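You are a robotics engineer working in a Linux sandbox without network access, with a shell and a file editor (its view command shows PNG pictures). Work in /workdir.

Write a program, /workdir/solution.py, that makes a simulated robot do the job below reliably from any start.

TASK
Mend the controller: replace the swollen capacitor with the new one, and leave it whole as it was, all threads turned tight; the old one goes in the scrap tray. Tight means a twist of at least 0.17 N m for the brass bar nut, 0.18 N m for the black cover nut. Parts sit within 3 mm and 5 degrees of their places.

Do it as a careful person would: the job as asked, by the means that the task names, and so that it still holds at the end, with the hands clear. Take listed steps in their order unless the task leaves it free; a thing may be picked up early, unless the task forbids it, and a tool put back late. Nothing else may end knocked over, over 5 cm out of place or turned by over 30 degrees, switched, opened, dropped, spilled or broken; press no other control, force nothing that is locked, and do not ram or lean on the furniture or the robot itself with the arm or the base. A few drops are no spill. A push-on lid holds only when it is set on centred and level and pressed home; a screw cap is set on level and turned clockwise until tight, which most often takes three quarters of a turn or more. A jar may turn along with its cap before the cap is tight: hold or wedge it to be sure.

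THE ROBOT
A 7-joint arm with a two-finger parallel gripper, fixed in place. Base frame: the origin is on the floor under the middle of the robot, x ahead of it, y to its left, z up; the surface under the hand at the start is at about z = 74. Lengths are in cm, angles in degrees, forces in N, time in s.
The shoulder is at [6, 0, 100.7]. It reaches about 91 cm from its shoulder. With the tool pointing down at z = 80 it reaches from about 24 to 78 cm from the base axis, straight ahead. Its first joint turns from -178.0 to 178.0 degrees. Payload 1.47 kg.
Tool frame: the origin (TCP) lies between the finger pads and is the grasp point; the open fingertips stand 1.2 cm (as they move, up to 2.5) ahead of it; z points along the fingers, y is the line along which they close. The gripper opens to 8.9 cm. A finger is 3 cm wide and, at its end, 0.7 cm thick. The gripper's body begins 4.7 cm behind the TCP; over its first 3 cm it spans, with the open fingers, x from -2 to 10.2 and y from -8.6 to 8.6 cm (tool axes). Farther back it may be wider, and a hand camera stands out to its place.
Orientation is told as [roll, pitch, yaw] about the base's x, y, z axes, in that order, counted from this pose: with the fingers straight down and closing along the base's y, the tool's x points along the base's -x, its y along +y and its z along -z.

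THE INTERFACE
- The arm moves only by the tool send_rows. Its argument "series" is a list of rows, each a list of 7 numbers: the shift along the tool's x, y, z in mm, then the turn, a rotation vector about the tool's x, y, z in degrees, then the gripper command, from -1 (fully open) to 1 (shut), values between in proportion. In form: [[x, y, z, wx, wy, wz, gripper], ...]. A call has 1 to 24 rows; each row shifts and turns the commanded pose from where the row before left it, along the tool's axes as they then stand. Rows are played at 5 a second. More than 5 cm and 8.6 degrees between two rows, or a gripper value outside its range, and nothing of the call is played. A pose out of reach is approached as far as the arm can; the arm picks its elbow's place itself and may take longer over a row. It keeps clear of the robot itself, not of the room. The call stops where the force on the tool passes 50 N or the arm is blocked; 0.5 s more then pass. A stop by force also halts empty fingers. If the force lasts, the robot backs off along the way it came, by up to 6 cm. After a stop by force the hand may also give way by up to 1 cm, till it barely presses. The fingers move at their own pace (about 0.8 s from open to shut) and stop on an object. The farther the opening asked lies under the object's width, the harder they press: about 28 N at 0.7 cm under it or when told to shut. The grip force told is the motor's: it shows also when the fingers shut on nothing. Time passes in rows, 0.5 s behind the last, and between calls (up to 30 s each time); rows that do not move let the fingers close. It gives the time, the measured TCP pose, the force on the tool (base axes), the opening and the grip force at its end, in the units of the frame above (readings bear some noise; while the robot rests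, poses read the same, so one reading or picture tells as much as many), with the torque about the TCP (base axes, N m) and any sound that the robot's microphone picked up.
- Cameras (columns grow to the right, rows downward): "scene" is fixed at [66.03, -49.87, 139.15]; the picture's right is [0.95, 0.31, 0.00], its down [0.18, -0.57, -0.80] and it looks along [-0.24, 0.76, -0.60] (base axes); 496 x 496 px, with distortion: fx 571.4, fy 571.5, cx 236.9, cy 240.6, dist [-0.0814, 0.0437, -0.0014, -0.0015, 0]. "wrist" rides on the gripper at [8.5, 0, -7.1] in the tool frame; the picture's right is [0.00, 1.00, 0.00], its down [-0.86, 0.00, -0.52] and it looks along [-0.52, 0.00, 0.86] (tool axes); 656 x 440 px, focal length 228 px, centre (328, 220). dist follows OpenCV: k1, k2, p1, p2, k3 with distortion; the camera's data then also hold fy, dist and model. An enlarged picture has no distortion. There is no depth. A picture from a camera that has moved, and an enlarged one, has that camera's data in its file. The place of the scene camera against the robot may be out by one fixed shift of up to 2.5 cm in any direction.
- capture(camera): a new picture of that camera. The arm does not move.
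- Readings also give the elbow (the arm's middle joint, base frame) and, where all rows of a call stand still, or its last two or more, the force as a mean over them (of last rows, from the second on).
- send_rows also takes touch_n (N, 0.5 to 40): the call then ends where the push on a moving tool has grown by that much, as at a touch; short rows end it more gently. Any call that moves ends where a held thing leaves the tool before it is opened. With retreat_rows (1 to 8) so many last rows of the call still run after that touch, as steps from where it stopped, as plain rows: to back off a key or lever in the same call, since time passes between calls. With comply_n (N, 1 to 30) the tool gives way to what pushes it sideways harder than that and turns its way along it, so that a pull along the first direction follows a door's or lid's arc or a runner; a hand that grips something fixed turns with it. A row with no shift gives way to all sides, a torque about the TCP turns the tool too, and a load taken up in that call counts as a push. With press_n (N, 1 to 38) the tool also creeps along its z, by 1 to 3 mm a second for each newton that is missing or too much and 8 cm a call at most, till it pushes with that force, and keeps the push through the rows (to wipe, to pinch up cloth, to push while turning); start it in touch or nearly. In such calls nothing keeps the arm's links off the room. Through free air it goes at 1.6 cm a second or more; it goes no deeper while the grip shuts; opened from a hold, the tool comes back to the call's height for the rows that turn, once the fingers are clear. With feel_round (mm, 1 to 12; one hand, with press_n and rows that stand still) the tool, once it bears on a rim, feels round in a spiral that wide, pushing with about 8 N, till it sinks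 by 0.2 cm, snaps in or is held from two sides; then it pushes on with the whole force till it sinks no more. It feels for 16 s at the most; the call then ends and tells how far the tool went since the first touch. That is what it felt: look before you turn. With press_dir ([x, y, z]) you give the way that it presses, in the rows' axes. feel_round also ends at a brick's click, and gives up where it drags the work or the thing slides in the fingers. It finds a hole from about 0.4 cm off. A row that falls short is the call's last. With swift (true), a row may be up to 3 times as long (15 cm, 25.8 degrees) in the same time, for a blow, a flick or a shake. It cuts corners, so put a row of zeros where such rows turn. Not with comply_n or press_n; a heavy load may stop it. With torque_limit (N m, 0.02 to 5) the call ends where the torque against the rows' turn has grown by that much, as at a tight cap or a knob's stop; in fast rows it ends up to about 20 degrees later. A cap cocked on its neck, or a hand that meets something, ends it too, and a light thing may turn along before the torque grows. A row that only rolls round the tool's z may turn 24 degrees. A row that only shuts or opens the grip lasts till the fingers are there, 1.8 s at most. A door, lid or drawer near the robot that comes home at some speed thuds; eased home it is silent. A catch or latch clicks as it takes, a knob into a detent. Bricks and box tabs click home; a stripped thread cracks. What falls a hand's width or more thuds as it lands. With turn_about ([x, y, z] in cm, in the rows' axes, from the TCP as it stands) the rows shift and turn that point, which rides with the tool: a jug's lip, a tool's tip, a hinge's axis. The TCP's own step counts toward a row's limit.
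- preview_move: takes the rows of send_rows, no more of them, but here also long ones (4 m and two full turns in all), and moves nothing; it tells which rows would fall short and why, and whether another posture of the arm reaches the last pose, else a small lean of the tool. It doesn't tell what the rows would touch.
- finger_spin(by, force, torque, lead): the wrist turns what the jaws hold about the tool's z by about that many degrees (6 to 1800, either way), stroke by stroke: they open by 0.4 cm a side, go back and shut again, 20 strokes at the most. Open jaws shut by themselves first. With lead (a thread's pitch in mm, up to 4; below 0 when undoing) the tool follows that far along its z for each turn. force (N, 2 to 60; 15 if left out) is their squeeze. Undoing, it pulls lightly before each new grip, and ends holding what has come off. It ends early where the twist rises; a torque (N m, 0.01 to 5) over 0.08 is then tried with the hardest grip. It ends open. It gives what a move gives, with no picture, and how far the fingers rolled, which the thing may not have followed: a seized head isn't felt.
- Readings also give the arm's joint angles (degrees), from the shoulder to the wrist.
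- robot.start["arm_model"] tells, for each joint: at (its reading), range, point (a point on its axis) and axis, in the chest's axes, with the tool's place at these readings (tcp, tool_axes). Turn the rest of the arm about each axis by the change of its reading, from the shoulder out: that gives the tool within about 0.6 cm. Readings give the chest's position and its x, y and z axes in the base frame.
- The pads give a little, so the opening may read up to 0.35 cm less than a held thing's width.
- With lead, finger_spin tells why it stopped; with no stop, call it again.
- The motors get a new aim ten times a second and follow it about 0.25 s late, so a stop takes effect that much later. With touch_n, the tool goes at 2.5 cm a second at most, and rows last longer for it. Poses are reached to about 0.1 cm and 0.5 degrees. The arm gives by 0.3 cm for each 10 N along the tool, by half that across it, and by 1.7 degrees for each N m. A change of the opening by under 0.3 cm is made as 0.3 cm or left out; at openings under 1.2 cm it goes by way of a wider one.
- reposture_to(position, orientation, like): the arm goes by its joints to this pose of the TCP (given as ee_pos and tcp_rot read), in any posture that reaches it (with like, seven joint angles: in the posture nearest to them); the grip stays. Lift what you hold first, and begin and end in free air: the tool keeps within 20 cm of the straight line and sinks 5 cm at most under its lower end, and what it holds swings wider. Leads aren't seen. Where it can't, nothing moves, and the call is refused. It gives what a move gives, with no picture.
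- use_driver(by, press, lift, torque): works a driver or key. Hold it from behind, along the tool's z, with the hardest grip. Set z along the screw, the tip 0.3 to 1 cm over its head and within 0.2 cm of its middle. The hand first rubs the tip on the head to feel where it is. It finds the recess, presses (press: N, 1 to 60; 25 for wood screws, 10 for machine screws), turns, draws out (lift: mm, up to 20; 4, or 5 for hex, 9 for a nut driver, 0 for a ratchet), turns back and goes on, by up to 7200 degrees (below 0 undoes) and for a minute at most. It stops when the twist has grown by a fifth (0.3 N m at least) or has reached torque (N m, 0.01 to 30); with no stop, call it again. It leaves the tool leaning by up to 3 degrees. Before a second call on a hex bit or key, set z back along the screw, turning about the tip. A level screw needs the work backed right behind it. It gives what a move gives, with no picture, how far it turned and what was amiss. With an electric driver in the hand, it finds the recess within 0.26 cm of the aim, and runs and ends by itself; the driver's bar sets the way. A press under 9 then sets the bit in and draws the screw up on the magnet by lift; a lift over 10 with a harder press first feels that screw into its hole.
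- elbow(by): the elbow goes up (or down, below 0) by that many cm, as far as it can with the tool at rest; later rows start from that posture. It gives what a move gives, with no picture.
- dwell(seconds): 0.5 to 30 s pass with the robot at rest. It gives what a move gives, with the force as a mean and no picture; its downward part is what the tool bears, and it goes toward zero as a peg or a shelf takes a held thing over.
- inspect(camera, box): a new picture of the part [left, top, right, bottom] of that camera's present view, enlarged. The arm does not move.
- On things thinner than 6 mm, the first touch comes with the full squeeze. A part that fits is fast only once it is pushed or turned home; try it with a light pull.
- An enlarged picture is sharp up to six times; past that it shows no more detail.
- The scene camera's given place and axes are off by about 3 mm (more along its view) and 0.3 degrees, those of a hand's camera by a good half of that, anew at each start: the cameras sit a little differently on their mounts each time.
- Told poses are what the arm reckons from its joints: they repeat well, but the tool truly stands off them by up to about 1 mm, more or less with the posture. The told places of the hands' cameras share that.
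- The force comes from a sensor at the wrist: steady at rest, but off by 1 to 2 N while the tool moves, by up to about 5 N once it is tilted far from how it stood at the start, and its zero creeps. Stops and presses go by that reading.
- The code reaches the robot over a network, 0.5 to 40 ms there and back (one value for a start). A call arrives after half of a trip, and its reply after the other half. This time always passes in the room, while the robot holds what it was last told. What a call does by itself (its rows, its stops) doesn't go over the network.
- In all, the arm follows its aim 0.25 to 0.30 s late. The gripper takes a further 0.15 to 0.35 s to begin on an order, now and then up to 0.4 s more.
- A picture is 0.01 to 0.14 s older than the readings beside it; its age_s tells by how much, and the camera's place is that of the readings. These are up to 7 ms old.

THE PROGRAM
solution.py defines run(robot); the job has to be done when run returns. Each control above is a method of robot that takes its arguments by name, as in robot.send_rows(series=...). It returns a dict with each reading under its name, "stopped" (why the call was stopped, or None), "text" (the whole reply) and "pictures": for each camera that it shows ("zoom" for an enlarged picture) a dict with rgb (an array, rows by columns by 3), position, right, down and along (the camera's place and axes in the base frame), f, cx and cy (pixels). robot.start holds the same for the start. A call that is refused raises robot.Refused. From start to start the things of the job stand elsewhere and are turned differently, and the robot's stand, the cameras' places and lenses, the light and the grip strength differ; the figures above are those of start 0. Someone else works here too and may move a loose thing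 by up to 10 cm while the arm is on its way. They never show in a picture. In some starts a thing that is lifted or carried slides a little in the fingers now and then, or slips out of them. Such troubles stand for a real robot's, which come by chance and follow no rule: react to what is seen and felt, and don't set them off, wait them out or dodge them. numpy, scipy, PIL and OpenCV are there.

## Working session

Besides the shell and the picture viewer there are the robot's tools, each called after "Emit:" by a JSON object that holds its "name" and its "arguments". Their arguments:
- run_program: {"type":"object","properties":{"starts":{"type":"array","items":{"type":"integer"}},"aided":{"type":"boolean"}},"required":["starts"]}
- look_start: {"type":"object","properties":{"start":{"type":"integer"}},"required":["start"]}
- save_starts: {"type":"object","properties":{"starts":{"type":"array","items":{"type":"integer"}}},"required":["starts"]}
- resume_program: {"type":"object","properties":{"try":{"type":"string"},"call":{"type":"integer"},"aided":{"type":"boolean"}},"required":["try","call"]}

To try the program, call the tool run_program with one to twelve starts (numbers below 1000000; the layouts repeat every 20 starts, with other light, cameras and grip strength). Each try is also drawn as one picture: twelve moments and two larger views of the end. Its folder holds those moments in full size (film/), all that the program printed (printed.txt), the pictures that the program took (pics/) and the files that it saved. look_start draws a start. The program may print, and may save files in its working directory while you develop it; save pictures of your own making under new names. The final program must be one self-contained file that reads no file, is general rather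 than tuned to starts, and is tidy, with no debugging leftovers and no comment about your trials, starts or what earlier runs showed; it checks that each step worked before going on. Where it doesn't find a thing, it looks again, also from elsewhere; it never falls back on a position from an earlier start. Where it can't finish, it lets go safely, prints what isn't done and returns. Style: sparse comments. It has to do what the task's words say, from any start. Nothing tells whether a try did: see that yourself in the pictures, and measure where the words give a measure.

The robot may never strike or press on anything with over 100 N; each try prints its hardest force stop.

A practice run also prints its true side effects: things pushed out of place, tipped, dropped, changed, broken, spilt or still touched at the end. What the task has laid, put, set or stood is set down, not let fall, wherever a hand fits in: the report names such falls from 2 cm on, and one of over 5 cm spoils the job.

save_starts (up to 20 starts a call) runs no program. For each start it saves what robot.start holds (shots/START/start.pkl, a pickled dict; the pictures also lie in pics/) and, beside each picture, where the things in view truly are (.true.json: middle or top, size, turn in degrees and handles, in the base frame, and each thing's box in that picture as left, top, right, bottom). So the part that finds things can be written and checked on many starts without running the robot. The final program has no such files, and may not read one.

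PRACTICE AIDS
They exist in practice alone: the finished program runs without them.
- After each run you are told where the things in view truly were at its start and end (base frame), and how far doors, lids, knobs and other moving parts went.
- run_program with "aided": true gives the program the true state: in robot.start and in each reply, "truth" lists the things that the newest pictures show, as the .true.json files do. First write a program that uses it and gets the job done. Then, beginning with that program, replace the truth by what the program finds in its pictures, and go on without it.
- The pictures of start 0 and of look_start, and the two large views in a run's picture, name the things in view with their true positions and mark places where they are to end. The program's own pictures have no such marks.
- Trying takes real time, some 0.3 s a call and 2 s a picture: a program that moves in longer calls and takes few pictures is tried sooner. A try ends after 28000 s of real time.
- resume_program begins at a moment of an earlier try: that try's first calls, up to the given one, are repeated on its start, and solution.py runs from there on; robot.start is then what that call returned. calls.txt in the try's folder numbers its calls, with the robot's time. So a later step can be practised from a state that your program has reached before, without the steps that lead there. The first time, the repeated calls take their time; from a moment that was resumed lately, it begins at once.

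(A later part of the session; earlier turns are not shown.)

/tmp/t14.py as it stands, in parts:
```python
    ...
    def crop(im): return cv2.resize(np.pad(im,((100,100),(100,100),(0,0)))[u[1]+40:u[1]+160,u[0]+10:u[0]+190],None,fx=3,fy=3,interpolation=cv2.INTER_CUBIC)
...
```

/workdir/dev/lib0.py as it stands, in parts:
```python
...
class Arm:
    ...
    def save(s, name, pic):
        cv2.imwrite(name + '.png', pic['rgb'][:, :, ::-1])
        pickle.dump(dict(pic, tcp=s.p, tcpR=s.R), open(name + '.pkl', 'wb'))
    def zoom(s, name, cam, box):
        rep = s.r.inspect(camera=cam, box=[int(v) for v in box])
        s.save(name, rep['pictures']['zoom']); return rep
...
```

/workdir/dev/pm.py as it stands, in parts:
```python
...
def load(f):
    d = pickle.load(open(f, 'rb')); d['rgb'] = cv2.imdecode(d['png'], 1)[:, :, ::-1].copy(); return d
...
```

Emit:
{"name": "run_program", "arguments": {"starts": [1012,1013,1014,1015,1016,1017,1018,1019,1020,1021,1022,1023]}}

```text
start 1012: the program ran to its end; ended at 1246 s after 811 calls; force stops 0; side effects: none; picture: runs/040_start1012/film.png
truly, at the start (base frame, cm): new capacitor middle [76.6, 19.1, 77.5], turned 44.0 degrees; controller cover middle [57.4, 32.7, 81.1], turned -46.0 degrees; black cover nut middle [61.2, 28.7, 85.5], turned -46.0 degrees; scrap tray top [66.7, 7.7, 75.3], turned -46.0 degrees; scrap tray middle [66.7, 7.7, 76.6], turned -46.0 degrees
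truly, at the end (base frame, cm): controller cover middle [57.4, 32.8, 81.1], turned -47.0 degrees; black cover nut middle [61.2, 28.8, 85.5], turned 144.0 degrees; swollen capacitor middle [66.9, 7.3, 77.6], turned 44.0 degrees; scrap tray top [66.7, 7.8, 75.3], turned -46.0 degrees; controller chassis middle [57.4, 32.8, 80.1], turned -47.0 degrees; scrap tray middle [66.7, 7.8, 76.6], turned -46.0 degrees; blue kit board middle [54.5, 31.4, 76.0], turned -46.0 degrees; controller leaflet middle [76.9, 51.1, 87.3], turned -45.0 degrees
The controller is mended.

start 1013: the program ran to its end; ended at 1461 s after 933 calls; force stops 0; side effects: none; picture: runs/040_start1013/film.png
truly, at the start (base frame, cm): new capacitor middle [64.8, 31.2, 77.5], turned 51.0 degrees; controller cover middle [43.9, 42.1, 81.1], turned -39.0 degrees; black cover nut middle [48.2, 38.7, 85.5], turned -39.0 degrees; scrap tray top [56.5, 18.6, 75.3], turned -39.0 degrees; blue kit board middle [41.3, 40.4, 76.0], turned -39.0 degrees; controller chassis middle [43.9, 42.1, 80.1], turned -39.0 degrees
truly, at the end (base frame, cm): controller cover middle [43.9, 42.3, 81.1], turned -39.0 degrees; black cover nut middle [48.2, 38.8, 85.5], turned -59.0 degrees; swollen capacitor middle [57.1, 18.3, 77.6], turned 51.0 degrees; scrap tray top [56.5, 18.7, 75.3], turned -39.0 degrees; controller chassis middle [43.9, 42.3, 80.1], turned -39.0 degrees; scrap tray middle [56.5, 18.7, 76.6], turned -39.0 degrees; blue kit board middle [41.3, 40.5, 76.0], turned -39.0 degrees; controller leaflet middle [64.6, 62.9, 87.3], turned -36.0 degrees
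While taking off the cover: the cover slipped out.
While fitting the cover: the cover slipped out.
The controller is mended.

start 1014: the program ran to its end; ended at 1441 s after 911 calls; force stops 0; side effects: none; picture: runs/040_start1014/film.png
truly, at the start (base frame, cm): new capacitor middle [70.9, 21.2, 77.5], turned 41.0 degrees; controller cover middle [52.3, 35.6, 81.1], turned -49.0 degrees; black cover nut middle [55.9, 31.4, 85.5], turned -49.0 degrees; scrap tray top [60.6, 10.2, 75.3], turned -49.0 degrees; scrap tray middle [60.6, 10.2, 76.6], turned -49.0 degrees
truly, at the end (base frame, cm): controller cover middle [52.1, 35.8, 81.1], turned -49.0 degrees; black cover nut middle [55.7, 31.6, 85.5], turned -100.0 degrees; swollen capacitor middle [60.7, 9.8, 77.6], turned 41.0 degrees; scrap tray top [60.5, 10.3, 75.3], turned -49.0 degrees; controller chassis middle [52.1, 35.7, 80.1], turned -49.0 degrees; scrap tray middle [60.5, 10.3, 76.6], turned -49.0 degrees; blue kit board middle [49.3, 34.4, 76.0], turned -49.0 degrees; controller leaflet middle [68.3, 52.6, 87.3], turned -48.0 degrees
While fitting the bar nut: the fingers did not get hold of the bar nut.
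The controller is mended.

start 1015: the program ran to its end; ended at 1198 s after 805 calls; force stops 0; side effects: none; picture: runs/040_start1015/film.png
truly, at the start (base frame, cm): new capacitor middle [68.3, 22.8, 77.5], turned 44.0 degrees; controller cover middle [49.0, 36.4, 81.1], turned -46.0 degrees; black cover nut middle [52.8, 32.4, 85.5], turned -46.0 degrees; scrap tray top [58.4, 11.4, 75.3], turned -46.0 degrees; blue kit board middle [46.2, 35.0, 76.0], turned -46.0 degrees; controller chassis middle [49.0, 36.4, 80.1], turned -46.0 degrees
truly, at the end (base frame, cm): controller cover middle [49.0, 36.4, 81.1], turned -46.0 degrees; black cover nut middle [52.8, 32.4, 85.5], turned -72.0 degrees; swollen capacitor middle [58.8, 11.0, 77.6], turned 44.0 degrees; scrap tray top [58.4, 11.4, 75.3], turned -46.0 degrees; controller chassis middle [49.0, 36.4, 80.1], turned -46.0 degrees; scrap tray middle [58.4, 11.4, 76.6], turned -46.0 degrees; blue kit board middle [46.2, 35.0, 76.0], turned -46.0 degrees; controller leaflet middle [64.7, 57.8, 87.3], turned -43.0 degrees
The controller is mended.

start 1016: the program ran to its end; ended at 1434 s after 900 calls; force stops 0; side effects: none; picture: runs/040_start1016/film.png
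truly, at the start (base frame, cm): new capacitor middle [63.4, 15.8, 77.5], turned 42.0 degrees; controller cover middle [44.7, 30.1, 81.1], turned -48.0 degrees; black cover nut middle [48.3, 26.0, 85.5], turned -48.0 degrees; scrap tray top [53.1, 4.8, 75.3], turned -48.0 degrees; controller chassis middle [44.7, 30.1, 80.1], turned -48.0 degrees; blue kit board middle [41.8, 28.9, 76.0], turned -48.0 degrees; controller leaflet middle [64.9, 45.4, 87.3], turned -48.0 degrees
truly, at the end (base frame, cm): controller cover middle [44.6, 30.1, 81.1], turned -48.0 degrees; black cover nut middle [48.2, 26.0, 85.5], turned -84.0 degrees; swollen capacitor middle [53.9, 4.5, 77.6], turned 42.0 degrees; scrap tray top [53.1, 4.8, 75.3], turned -48.0 degrees; controller chassis middle [44.6, 30.1, 80.1], turned -49.0 degrees; scrap tray middle [53.1, 4.8, 76.6], turned -48.0 degrees; blue kit board middle [41.8, 28.9, 76.0], turned -48.0 degrees; controller leaflet middle [64.9, 45.4, 87.3], turned -48.0 degrees
While fitting the bar nut: the fingers did not get hold of the bar nut.
The controller is mended.

start 1017: the program ran to its end; ended at 1206 s after 805 calls; force stops 0; side effects: none; picture: runs/040_start1017/film.png
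truly, at the start (base frame, cm): new capacitor middle [72.5, 26.3, 77.5], turned 44.0 degrees; controller cover middle [53.2, 39.7, 81.1], turned -46.0 degrees; black cover nut middle [57.0, 35.8, 85.5], turned -46.0 degrees; scrap tray top [62.7, 14.8, 75.3], turned -46.0 degrees; scrap tray middle [62.7, 14.8, 76.6], turned -46.0 degrees
truly, at the end (base frame, cm): controller cover middle [53.1, 39.7, 81.1], turned -46.0 degrees; black cover nut middle [56.9, 35.7, 85.5], turned -81.0 degrees; swollen capacitor middle [62.9, 14.4, 77.6], turned 44.0 degrees; scrap tray top [62.7, 14.8, 75.3], turned -46.0 degrees; controller chassis middle [53.1, 39.7, 80.1], turned -46.0 degrees; scrap tray middle [62.7, 14.8, 76.6], turned -46.0 degrees; blue kit board middle [50.3, 38.3, 76.0], turned -46.0 degrees; controller leaflet middle [69.7, 58.7, 87.3], turned -41.0 degrees
The controller is mended.

start 1018: the program ran to its end; ended at 1237 s after 800 calls; force stops 0; side effects: none; picture: runs/040_start1018/film.png
truly, at the start (base frame, cm): new capacitor middle [72.9, 3.3, 77.5], turned 40.0 degrees; controller cover middle [54.6, 18.1, 81.1], turned -50.0 degrees; black cover nut middle [58.1, 13.9, 85.5], turned -50.0 degrees; scrap tray top [62.4, -7.4, 75.3], turned -50.0 degrees; controller chassis middle [54.6, 18.1, 80.1], turned -50.0 degrees; blue kit board middle [51.6, 16.9, 76.0], turned -50.0 degrees; controller leaflet middle [74.5, 32.2, 87.3], turned -46.0 degrees
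truly, at the end (base frame, cm): controller cover middle [54.5, 18.2, 81.1], turned -50.0 degrees; black cover nut middle [58.0, 13.9, 85.5], turned -59.0 degrees; swollen capacitor middle [62.7, -7.8, 77.5], turned 39.0 degrees; scrap tray top [62.3, -7.4, 75.3], turned -50.0 degrees; controller chassis middle [54.5, 18.1, 80.1], turned -50.0 degrees; scrap tray middle [62.3, -7.4, 76.6], turned -50.0 degrees; blue kit board middle [51.6, 16.9, 76.0], turned -50.0 degrees; controller leaflet middle [74.5, 32.2, 87.3], turned -46.0 degrees
The controller is mended.

start 1019: the program ran to its end; ended at 1413 s after 894 calls; force stops 0; side effects: none; picture: runs/040_start1019/film.png
truly, at the start (base frame, cm): new capacitor middle [62.5, 25.3, 77.5], turned 50.0 degrees; controller cover middle [41.9, 36.6, 81.1], turned -40.0 degrees; black cover nut middle [46.1, 33.1, 85.5], turned -40.0 degrees; scrap tray top [53.9, 12.9, 75.3], turned -40.0 degrees; blue kit board middle [39.2, 35.0, 76.0], turned -40.0 degrees; controller chassis middle [41.9, 36.6, 80.1], turned -40.0 degrees
truly, at the end (base frame, cm): controller cover middle [41.8, 36.5, 81.1], turned -40.0 degrees; black cover nut middle [45.9, 33.0, 85.5], turned -61.0 degrees; swollen capacitor middle [54.4, 12.3, 77.6], turned 50.0 degrees; scrap tray top [53.9, 12.8, 75.3], turned -40.0 degrees; controller chassis middle [41.7, 36.5, 80.1], turned -40.0 degrees; scrap tray middle [53.9, 12.8, 76.6], turned -40.0 degrees; blue kit board middle [39.1, 35.0, 76.0], turned -40.0 degrees; controller leaflet middle [62.0, 56.5, 87.3], turned -46.0 degrees
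While fitting the clamp bar: the clamp bar slipped out.
The controller is mended.

start 1020: the program ran to its end; ended at 1484 s after 912 calls; force stops 0; side effects: none; picture: runs/040_start1020/film.png
truly, at the start (base frame, cm): new capacitor middle [68.2, 10.6, 77.5], turned 45.0 degrees; controller cover middle [48.7, 23.8, 81.1], turned -45.0 degrees; black cover nut middle [52.6, 19.9, 85.5], turned -45.0 degrees; scrap tray top [58.6, -1.0, 75.3], turned -45.0 degrees; scrap tray middle [58.6, -1.0, 76.6], turned -45.0 degrees
truly, at the end (base frame, cm): controller cover middle [48.7, 23.9, 81.1], turned -45.0 degrees; black cover nut middle [52.6, 20.0, 85.5], turned -123.0 degrees; swollen capacitor middle [59.3, -1.3, 77.6], turned 46.0 degrees; scrap tray top [58.6, -0.9, 75.3], turned -45.0 degrees; controller chassis middle [48.7, 23.9, 80.1], turned -45.0 degrees; scrap tray middle [58.6, -0.9, 76.6], turned -45.0 degrees; blue kit board middle [45.9, 22.4, 76.0], turned -45.0 degrees; controller leaflet middle [66.1, 43.1, 87.3], turned -50.0 degrees
While fitting the cover nut: the fingers did not get hold of the cover nut.
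The controller is mended.

start 1021: the program ran to its end; ended at 1223 s after 813 calls; force stops 0; side effects: none; picture: runs/040_start1021/film.png
truly, at the start (base frame, cm): new capacitor middle [59.6, 29.4, 77.5], turned 51.0 degrees; controller cover middle [38.8, 40.4, 81.1], turned -39.0 degrees; black cover nut middle [43.1, 36.9, 85.5], turned -39.0 degrees; scrap tray top [51.3, 16.8, 75.3], turned -39.0 degrees; scrap tray middle [51.3, 16.8, 76.6], turned -39.0 degrees; controller chassis middle [38.8, 40.4, 80.1], turned -39.0 degrees; blue kit board middle [36.1, 38.7, 76.0], turned -39.0 degrees
truly, at the end (base frame, cm): controller cover middle [38.7, 40.4, 81.1], turned -39.0 degrees; black cover nut middle [43.0, 36.9, 85.5], turned -58.0 degrees; swollen capacitor middle [52.7, 16.2, 77.6], turned 51.0 degrees; controller chassis middle [38.7, 40.4, 80.1], turned -39.0 degrees; scrap tray middle [51.3, 16.8, 76.6], turned -39.0 degrees; blue kit board middle [36.1, 38.7, 76.0], turned -39.0 degrees; controller leaflet middle [55.4, 62.5, 87.3], turned -40.0 degrees
The controller is mended.

start 1022: the program ran to its end; ended at 1461 s after 897 calls; force stops 0; side effects: none; picture: runs/040_start1022/film.png
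truly, at the start (base frame, cm): new capacitor middle [56.8, -33.2, 77.5], turned 7.0 degrees; controller cover middle [49.6, -10.8, 81.1], turned -83.0 degrees; black cover nut middle [50.2, -16.3, 85.5], turned -83.0 degrees; scrap tray top [42.0, -36.4, 75.3], turned -83.0 degrees; scrap tray middle [42.0, -36.4, 76.6], turned -83.0 degrees; controller chassis middle [49.6, -10.8, 80.1], turned -83.0 degrees; blue kit board middle [46.5, -10.2, 76.0], turned -83.0 degrees
truly, at the end (base frame, cm): controller cover middle [49.5, -10.8, 81.1], turned -83.0 degrees; black cover nut middle [50.2, -16.3, 85.5], turned -92.0 degrees; swollen capacitor middle [42.1, -36.8, 77.5], turned 7.0 degrees; scrap tray top [42.0, -36.4, 75.3], turned -83.0 degrees; controller chassis middle [49.5, -10.8, 80.1], turned -83.0 degrees; scrap tray middle [42.0, -36.4, 76.6], turned -83.0 degrees; blue kit board middle [46.5, -10.2, 76.0], turned -83.0 degrees; controller leaflet middle [78.0, -11.2, 87.3], turned -82.0 degrees
While taking off the cover: the cover slipped out.
While scrapping the swollen capacitor: the swollen capacitor slipped out.
The controller is mended.

start 1023: the program ran to its end; ended at 1502 s after 940 calls; force stops 0; side effects: none; picture: runs/040_start1023/film.png
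truly, at the start (base frame, cm): new capacitor middle [64.7, 23.0, 77.5], turned 42.0 degrees; controller cover middle [45.9, 37.2, 81.1], turned -48.0 degrees; black cover nut middle [49.6, 33.1, 85.5], turned -48.0 degrees; scrap tray top [54.5, 11.9, 75.3], turned -48.0 degrees; blue kit board middle [43.0, 35.9, 76.0], turned -48.0 degrees; controller chassis middle [45.9, 37.2, 80.1], turned -48.0 degrees
truly, at the end (base frame, cm): controller cover middle [45.9, 37.1, 81.1], turned -48.0 degrees; black cover nut middle [49.5, 33.0, 85.5], turned -69.0 degrees; swollen capacitor middle [54.9, 11.5, 77.6], turned 42.0 degrees; scrap tray top [54.5, 11.9, 75.3], turned -48.0 degrees; controller chassis middle [45.9, 37.1, 80.1], turned -48.0 degrees; scrap tray middle [54.5, 11.9, 76.6], turned -48.0 degrees; controller leaflet middle [66.2, 49.3, 87.3], turned -47.0 degrees; blue kit board middle [43.0, 35.9, 76.0], turned -48.0 degrees
While taking off the cover: the cover slipped out.
While fitting the clamp bar: the fingers did not get hold of the clamp bar.
The controller is mended.
```

```bash
cd /workdir; ls runs/040_start1014; ls runs/040_start1014/pics | head -8; ls runs/040_start1014/pics | wc -l; head -5 runs/040_start1014/calls.txt; for s in 1012 1014 1016 1020 1023; do echo $s $(ls runs/040_start$s/pics/*.png | wc -l); done; cat dev/mont.py
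```

```text
calls.txt
film
film.png
pics
printed.txt
solution.py
000_scene.json
000_scene.png
000_wrist.json
000_wrist.png
001_wrist.json
001_wrist.png
004_scene.json
004_scene.png
196
1 0.1 s capture
2 0.9 s send_rows
3 3.0 s reposture_to
4 3.0 s capture
5 6.5 s send_rows
1012 79
1014 98
1016 98
1020 98
1023 110
import sys
from PIL import Image, ImageDraw
out, cols, *fs = sys.argv[1:]
cols=int(cols)
ims=[Image.open(f).convert('RGB') for f in fs]
w=max(i.width for i in ims); h=max(i.height for i in ims)
rows=(len(ims)+cols-1)//cols
M=Image.new('RGB',(w*cols,h*rows))
for k,(i,f) in enumerate(zip(ims,fs)):
    ImageDraw.Draw(i).text((3,3),'/'.join(f.split('/')[-2:]),fill=(255,0,255))
    M.paste(i,((k%cols)*w,(k//cols)*h))
if M.width>2000: M=M.resize((2000,int(M.height*2000/M.width)),Image.LANCZOS)
M.save(out)
```

```bash
cd /workdir && python - <<'E'
import glob
from PIL import Image, ImageDraw
rows=[]
for s,a in (1014,64),(1016,64),(1020,73),(1023,72):
    fs=sorted(glob.glob(f'runs/040_start{s}/pics/*.png'),key=lambda f:int(f.split('/')[-1].split('_')[0]))
    rows.append(fs[a-2:a+6])
M=Image.new('RGB',(250*8,168*4))
for r,fs in enumerate(rows):
    for c,f in enumerate(fs):
        i=Image.open(f).convert('RGB').resize((250,168),Image.LANCZOS); ImageDraw.Draw(i).text((3,3),f[14:18]+' '+f.split('/')[-1],fill=(255,0,255)); M.paste(i,(250*c,168*r))
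M.save('/tmp/miss.png')
E
```

```text
(no output)
```

View /tmp/miss.png

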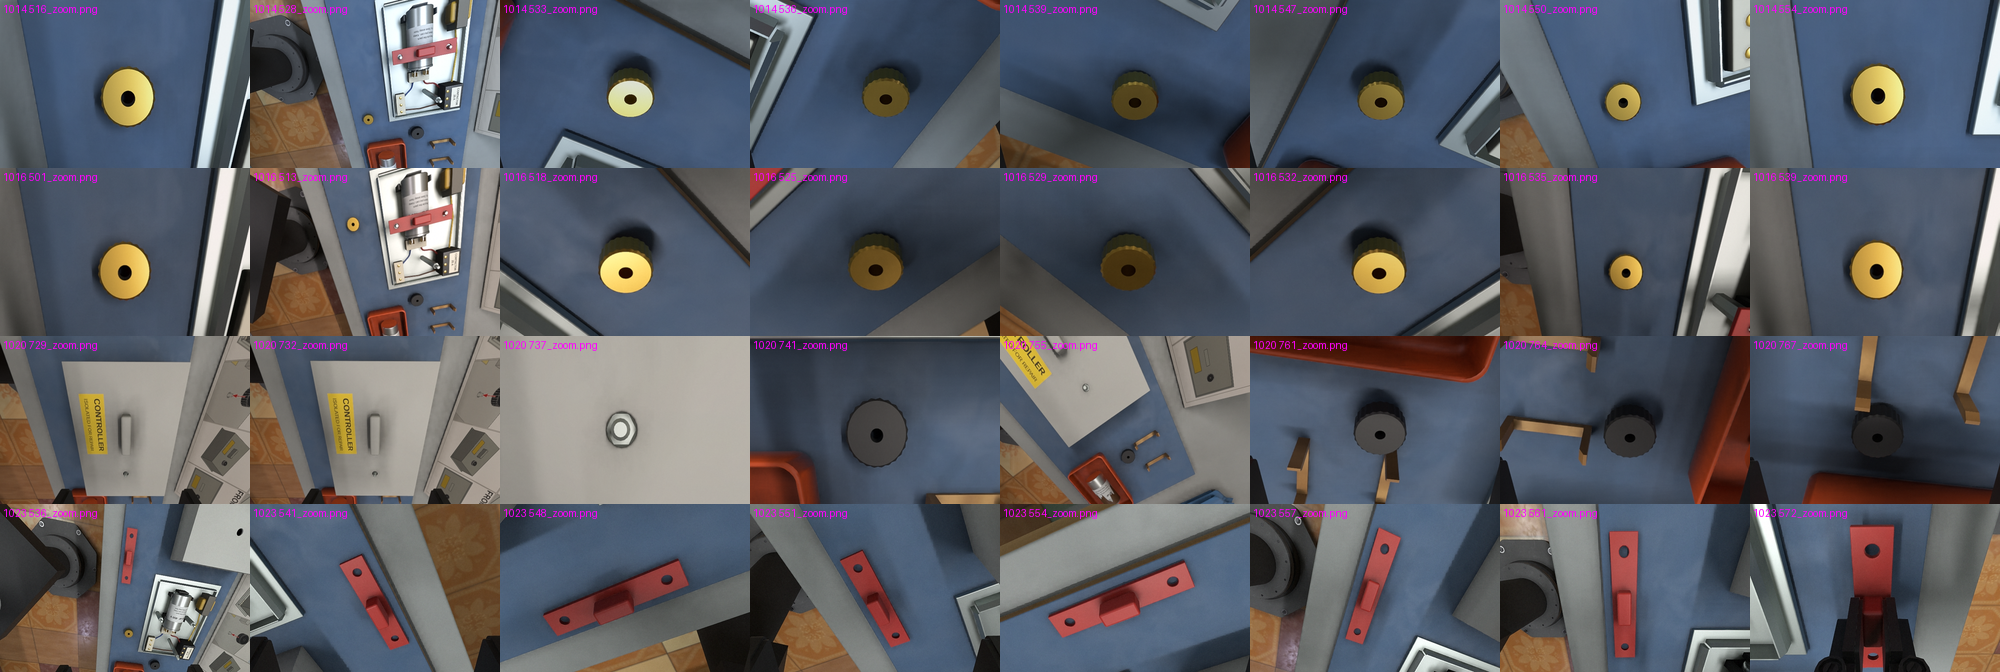

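```bash
cd /workdir && cat > /tmp/ends.py <<'E'
import glob,sys,json,cv2,numpy as np
from PIL import Image, ImageDraw
ds=sorted(glob.glob(f'runs/{sys.argv[1]}_start*'))
M=Image.new('RGB',(492*4,330*3)); N=Image.new('RGB',(400*4,400*3))
for k,d in enumerate(ds):
    fs=sorted(glob.glob(d+'/pics/*zoom.png'),key=lambda f:int(f.split('/')[-1].split('_')[0]))
    J=[json.load(open(f[:-3]+'json')) for f in fs]
    def red(f):
        h=cv2.cvtColor(cv2.imread(f),cv2.COLOR_BGR2HSV)[120:320,220:440]
        return (((h[...,0]>171)|(h[...,0]<3))&(h[...,1]>110)).mean()
    best=[f for f,j in zip(fs,J) if 101<j['position'][2]<106 and red(f)>0.06][-1]
    i=Image.open(best).convert('RGB').resize((492,330),Image.LANCZOS); ImageDraw.Draw(i).text((3,3),best[5:],fill=(255,0,255)); M.paste(i,(492*(k%4),330*(k//4)))
    f=sorted(glob.glob(d+'/film/*'))
    f=[x for x in f if 'wrist' not in x][-1]
    i=Image.open(f).convert('RGB').resize((400,400),Image.LANCZOS); ImageDraw.Draw(i).text((3,3),f[5:],fill=(255,0,255)); N.paste(i,(400*(k%4),400*(k//4)))
M.save('/tmp/inside.png'); N.save('/tmp/end.png')
E
python /tmp/ends.py 040; ls runs/040_start1012/film
```

```text
00_0s.png
01_36s.png
02_85s.png
03_129s.png
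04_215s.png
05_301s.png
06_419s.png
07_575s.png
08_791s.png
09_923s.png
10_1082s.png
11_1246s.png
```

View /tmp/inside.png

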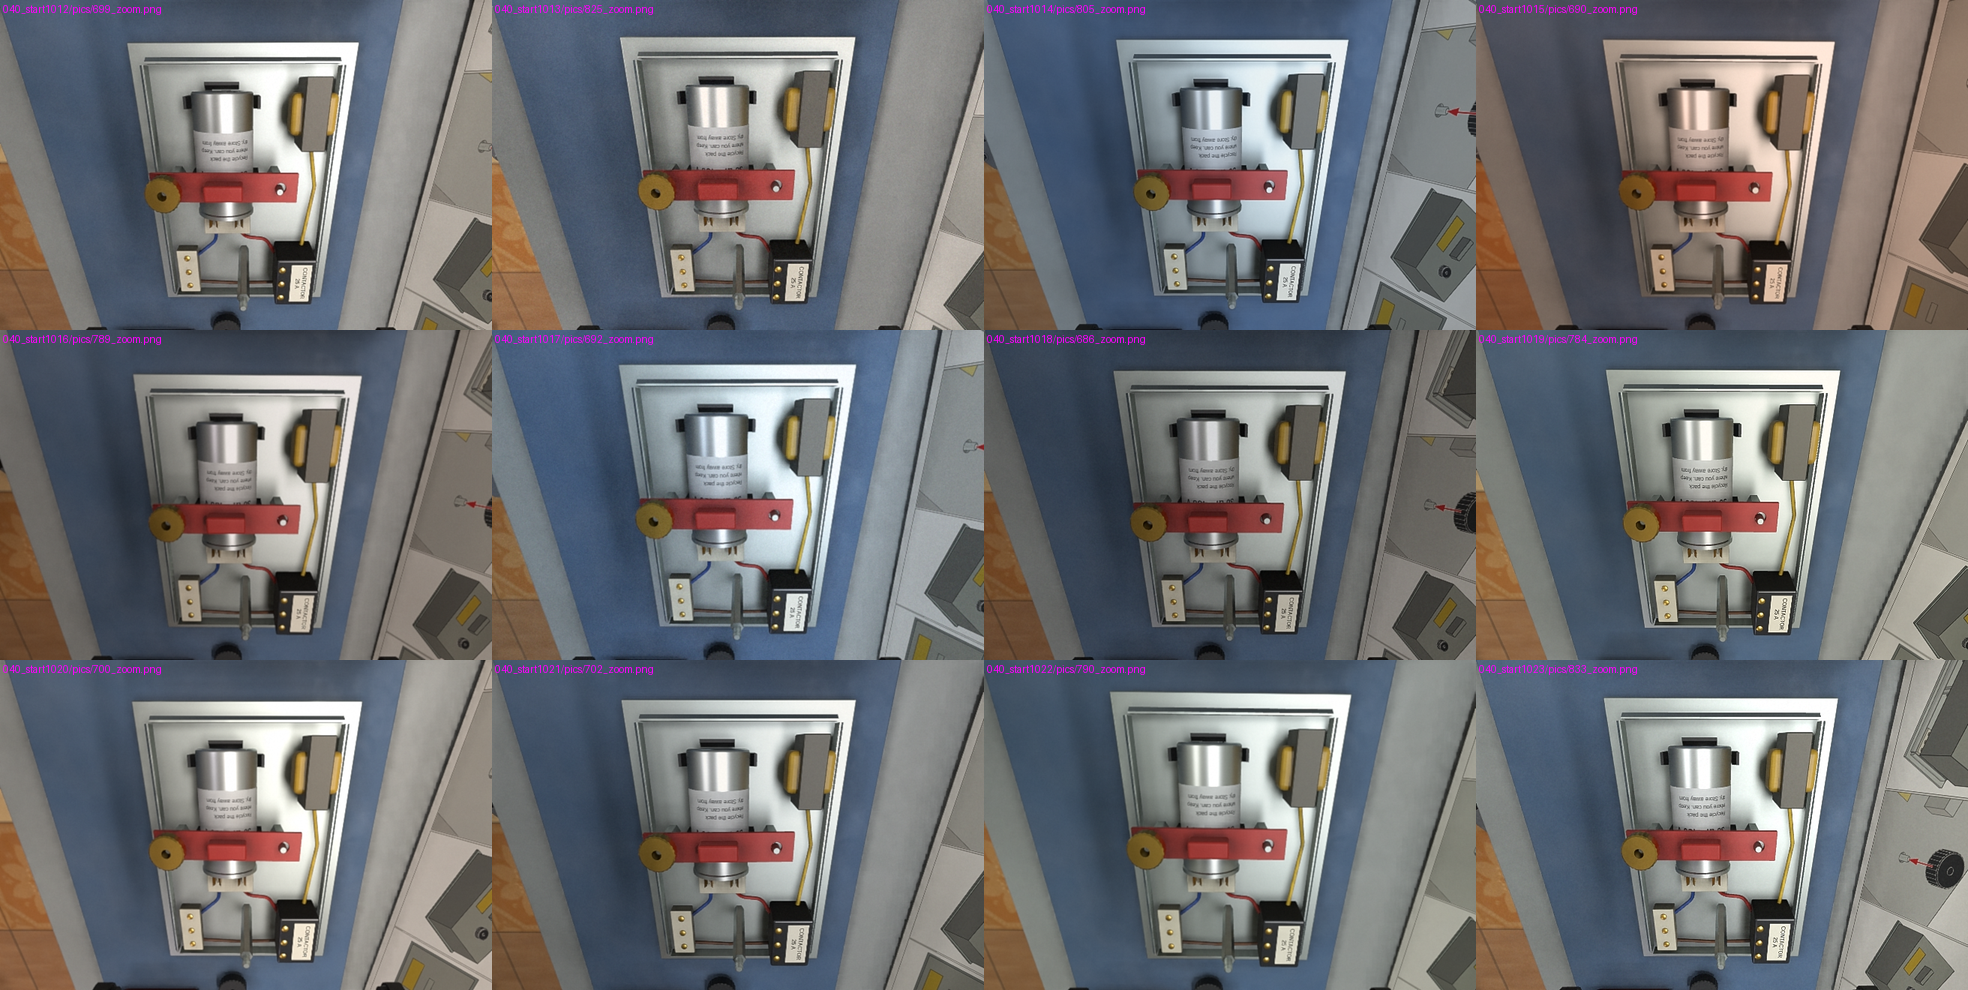

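View /tmp/end.png

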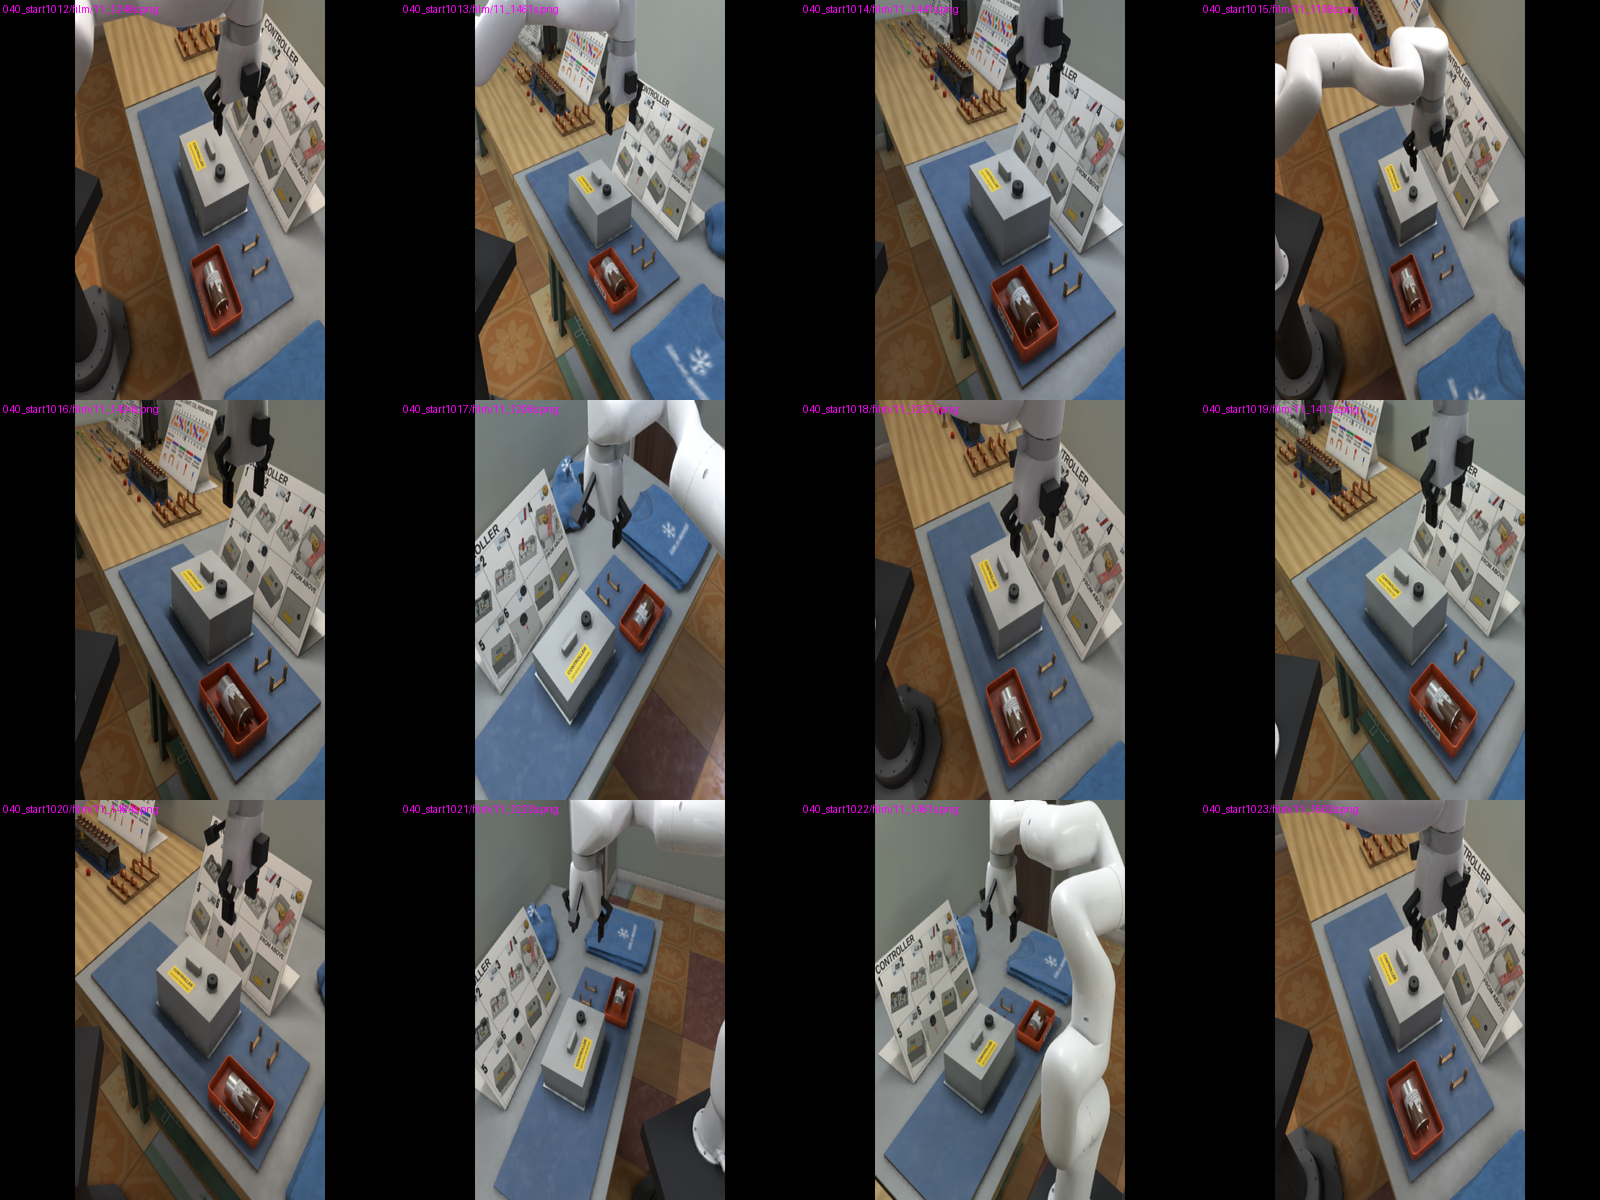

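Emit:
{"name": "run_program", "arguments": {"starts": [1024,1025,1026,1027,1028,1029,1030,1031]}}

```text
start 1024: the program ran to its end; ended at 1272 s after 813 calls; force stops 0; side effects: none; picture: runs/041_start1024/film.png
truly, at the start (base frame, cm): new capacitor middle [64.6, 17.5, 77.5], turned 50.0 degrees; controller cover middle [44.1, 29.1, 81.1], turned -40.0 degrees; black cover nut middle [48.3, 25.5, 85.5], turned -40.0 degrees; scrap tray top [55.9, 5.2, 75.3], turned -40.0 degrees; scrap tray middle [55.9, 5.2, 76.6], turned -40.0 degrees; controller chassis middle [44.1, 29.1, 80.1], turned -40.0 degrees; blue kit board middle [41.4, 27.5, 76.0], turned -40.0 degrees
truly, at the end (base frame, cm): controller cover middle [44.0, 29.1, 81.1], turned -40.0 degrees; black cover nut middle [48.2, 25.5, 85.5], turned -76.0 degrees; swollen capacitor middle [56.5, 4.7, 77.6], turned 49.0 degrees; scrap tray top [55.9, 5.2, 75.3], turned -40.0 degrees; controller chassis middle [44.0, 29.0, 80.1], turned -40.0 degrees; scrap tray middle [55.9, 5.2, 76.6], turned -40.0 degrees; blue kit board middle [41.3, 27.5, 76.0], turned -40.0 degrees; controller leaflet middle [62.5, 50.9, 87.3], turned -42.0 degrees
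The controller is mended.

start 1025: the program ran to its end; ended at 1398 s after 880 calls; force stops 0; side effects: none; picture: runs/041_start1025/film.png
truly, at the start (base frame, cm): new capacitor middle [68.8, 30.4, 77.5], turned 49.0 degrees; controller cover middle [48.5, 42.2, 81.1], turned -41.0 degrees; black cover nut middle [52.6, 38.6, 85.5], turned -41.0 degrees; scrap tray top [60.0, 18.2, 75.3], turned -41.0 degrees; blue kit board middle [45.7, 40.6, 76.0], turned -41.0 degrees
truly, at the end (base frame, cm): controller cover middle [48.4, 42.4, 81.1], turned -41.0 degrees; black cover nut middle [52.6, 38.7, 85.5], turned -61.0 degrees; swollen capacitor middle [60.3, 17.9, 77.6], turned -132.0 degrees; scrap tray top [59.9, 18.2, 75.3], turned -41.0 degrees; controller chassis middle [48.4, 42.3, 80.1], turned -41.0 degrees; scrap tray middle [59.9, 18.2, 76.6], turned -41.0 degrees; blue kit board middle [45.7, 40.7, 76.0], turned -41.0 degrees; controller leaflet middle [69.8, 61.4, 87.3], turned -42.0 degrees
While scrapping the swollen capacitor: the swollen capacitor slipped out.
While scrapping the swollen capacitor: the swollen capacitor slipped out.
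The controller is mended.

start 1026: the program ran to its end; ended at 1347 s after 859 calls; force stops 0; side effects: none; picture: runs/041_start1026/film.png
truly, at the start (base frame, cm): new capacitor middle [65.2, 9.4, 77.5], turned 42.0 degrees; controller cover middle [46.5, 23.7, 81.1], turned -48.0 degrees; black cover nut middle [50.1, 19.6, 85.5], turned -48.0 degrees; scrap tray top [54.9, -1.6, 75.3], turned -48.0 degrees; blue kit board middle [43.6, 22.5, 76.0], turned -48.0 degrees; controller chassis middle [46.5, 23.7, 80.1], turned -48.0 degrees
truly, at the end (base frame, cm): controller cover middle [46.6, 23.4, 81.1], turned -48.0 degrees; black cover nut middle [50.2, 19.4, 85.5], turned -116.0 degrees; swollen capacitor middle [55.9, -2.9, 77.6], turned 41.0 degrees; scrap tray top [54.9, -1.7, 75.3], turned -48.0 degrees; controller chassis middle [46.6, 23.5, 80.1], turned -48.0 degrees; scrap tray middle [54.9, -1.7, 76.6], turned -48.0 degrees; blue kit board middle [43.6, 22.4, 76.0], turned -48.0 degrees; controller leaflet middle [68.6, 38.8, 87.3], turned -48.0 degrees
The controller is mended.

start 1027: the program ran to its end; ended at 1413 s after 900 calls; force stops 0; side effects: none; picture: runs/041_start1027/film.png
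truly, at the start (base frame, cm): new capacitor middle [76.2, 17.3, 77.5], turned 47.0 degrees; controller cover middle [56.3, 29.9, 81.1], turned -43.0 degrees; black cover nut middle [60.3, 26.2, 85.5], turned -43.0 degrees; scrap tray top [66.9, 5.5, 75.3], turned -43.0 degrees; scrap tray middle [66.9, 5.5, 76.6], turned -43.0 degrees
truly, at the end (base frame, cm): controller cover middle [56.5, 29.9, 81.1], turned -43.0 degrees; black cover nut middle [60.5, 26.1, 85.5], turned -51.0 degrees; swollen capacitor middle [67.3, 4.9, 77.6], turned 46.0 degrees; scrap tray top [66.9, 5.5, 75.3], turned -43.0 degrees; controller chassis middle [56.5, 29.9, 80.1], turned -43.0 degrees; scrap tray middle [66.9, 5.5, 76.6], turned -43.0 degrees; blue kit board middle [53.5, 28.4, 76.0], turned -43.0 degrees; controller leaflet middle [74.1, 51.5, 87.3], turned -45.0 degrees
While fitting the clamp bar: the fingers did not get hold of the clamp bar.
The controller is mended.

start 1028: the program ran to its end; ended at 2368 s after 1335 calls; force stops 0; side effects: none; picture: runs/041_start1028/film.png
truly, at the start (base frame, cm): new capacitor middle [58.7, 27.7, 77.5], turned 49.0 degrees; controller cover middle [38.2, 39.4, 81.1], turned -41.0 degrees; black cover nut middle [42.4, 35.8, 85.5], turned -41.0 degrees; scrap tray top [50.0, 15.5, 75.3], turned -41.0 degrees; scrap tray middle [50.0, 15.5, 76.6], turned -41.0 degrees; controller chassis middle [38.2, 39.4, 80.1], turned -41.0 degrees; blue kit board middle [35.5, 37.8, 76.0], turned -41.0 degrees
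truly, at the end (base frame, cm): controller cover middle [38.3, 39.5, 81.1], turned -41.0 degrees; black cover nut middle [42.5, 35.8, 85.5], turned -79.0 degrees; swollen capacitor middle [50.4, 15.0, 77.6], turned 49.0 degrees; scrap tray top [50.0, 15.5, 75.3], turned -41.0 degrees; controller chassis middle [38.3, 39.4, 80.1], turned -41.0 degrees; scrap tray middle [50.0, 15.5, 76.6], turned -41.0 degrees; blue kit board middle [35.5, 37.8, 76.0], turned -41.0 degrees; controller leaflet middle [54.7, 62.0, 87.3], turned -31.0 degrees
While fitting the clamp bar: the clamp bar slipped out.
While fitting the cover nut: the cover nut slipped out.
The controller is mended.

start 1029: the program ran to its end; ended at 1229 s after 810 calls; force stops 0; side effects: none; picture: runs/041_start1029/film.png
truly, at the start (base frame, cm): new capacitor middle [57.8, 29.1, 77.5], turned 51.0 degrees; controller cover middle [37.0, 40.1, 81.1], turned -39.0 degrees; black cover nut middle [41.3, 36.7, 85.5], turned -39.0 degrees; scrap tray top [49.5, 16.6, 75.3], turned -39.0 degrees; controller chassis middle [37.0, 40.1, 80.1], turned -39.0 degrees; blue kit board middle [34.3, 38.4, 76.0], turned -39.0 degrees; scrap tray middle [49.5, 16.6, 76.6], turned -39.0 degrees; controller leaflet middle [46.4, 63.8, 87.3], turned -39.0 degrees
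truly, at the end (base frame, cm): controller cover middle [37.0, 40.3, 81.1], turned -39.0 degrees; black cover nut middle [41.2, 36.8, 85.5], turned -59.0 degrees; swollen capacitor middle [50.1, 16.0, 77.5], turned 51.0 degrees; scrap tray top [49.5, 16.6, 75.3], turned -39.0 degrees; controller chassis middle [37.0, 40.3, 80.1], turned -39.0 degrees; scrap tray middle [49.5, 16.6, 76.6], turned -39.0 degrees; blue kit board middle [34.3, 38.5, 76.0], turned -39.0 degrees; controller leaflet middle [46.4, 63.8, 87.3], turned -39.0 degrees
The controller is mended.

start 1030: the program ran to its end; ended at 1224 s after 811 calls; force stops 0; side effects: none; picture: runs/041_start1030/film.png
truly, at the start (base frame, cm): new capacitor middle [67.1, 9.8, 77.5], turned 41.0 degrees; controller cover middle [48.5, 24.3, 81.1], turned -49.0 degrees; black cover nut middle [52.1, 20.1, 85.5], turned -49.0 degrees; scrap tray top [56.7, -1.1, 75.3], turned -49.0 degrees; controller chassis middle [48.5, 24.3, 80.1], turned -49.0 degrees; blue kit board middle [45.6, 23.0, 76.0], turned -49.0 degrees; scrap tray middle [56.7, -1.1, 76.6], turned -49.0 degrees
truly, at the end (base frame, cm): controller cover middle [48.3, 24.4, 81.1], turned -49.0 degrees; black cover nut middle [51.9, 20.2, 85.5], turned -53.0 degrees; swollen capacitor middle [57.2, -1.7, 77.6], turned 41.0 degrees; scrap tray top [56.6, -1.1, 75.3], turned -49.0 degrees; controller chassis middle [48.3, 24.3, 80.1], turned -49.0 degrees; scrap tray middle [56.6, -1.1, 76.6], turned -49.0 degrees; blue kit board middle [45.5, 23.1, 76.0], turned -49.0 degrees; controller leaflet middle [66.6, 44.7, 87.3], turned -59.0 degrees
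The controller is mended.

start 1031: the program ran to its end; ended at 1221 s after 804 calls; force stops 0; side effects: none; picture: runs/041_start1031/film.png
truly, at the start (base frame, cm): new capacitor middle [73.5, 1.6, 77.5], turned 39.0 degrees; controller cover middle [55.5, 16.7, 81.1], turned -51.0 degrees; black cover nut middle [59.0, 12.4, 85.5], turned -51.0 degrees; scrap tray top [62.8, -8.9, 75.3], turned -51.0 degrees; controller chassis middle [55.5, 16.7, 80.1], turned -51.0 degrees; blue kit board middle [52.5, 15.6, 76.0], turned -51.0 degrees; controller leaflet middle [77.1, 34.0, 87.3], turned -49.0 degrees
truly, at the end (base frame, cm): controller cover middle [55.4, 16.8, 81.1], turned -51.0 degrees; black cover nut middle [58.9, 12.5, 85.5], turned -179.0 degrees; swollen capacitor middle [63.1, -9.7, 77.6], turned 40.0 degrees; scrap tray top [62.8, -8.9, 75.3], turned -51.0 degrees; controller chassis middle [55.5, 16.8, 80.1], turned -51.0 degrees; scrap tray middle [62.8, -8.9, 76.6], turned -51.0 degrees; blue kit board middle [52.5, 15.7, 76.0], turned -51.0 degrees; controller leaflet middle [77.1, 34.0, 87.3], turned -49.0 degrees
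The controller is mended.
```

```bash
cd /workdir && python /tmp/ends.py 041 && python - <<'E'
import glob
from PIL import Image, ImageDraw
a=Image.open('/tmp/inside.png').crop((0,0,1968,660)); b=Image.open('/tmp/end.png').crop((0,0,1600,800)).resize((1968,620))
M=Image.new('RGB',(1968,1280)); M.paste(a,(0,0)); M.paste(b,(0,660)); M.save('/tmp/both.png')
fs=sorted(glob.glob('runs/041_start1025/pics/*.png'),key=lambda f:int(f.split('/')[-1].split('_')[0]))[44:74]
M=Image.new('RGB',(328*6,220*5))
for k,f in enumerate(fs):
    i=Image.open(f).convert('RGB').resize((328,220),Image.LANCZOS); ImageDraw.Draw(i).text((3,3),f.split('/')[-1],fill=(255,0,255)); M.paste(i,(328*(k%6),220*(k//6)))
M.save('/tmp/s1025.png')
E
cmp solution.py dev/final_v2.py && cmp solution.py runs/041_start1031/solution.py && echo same
```

```text
same
```

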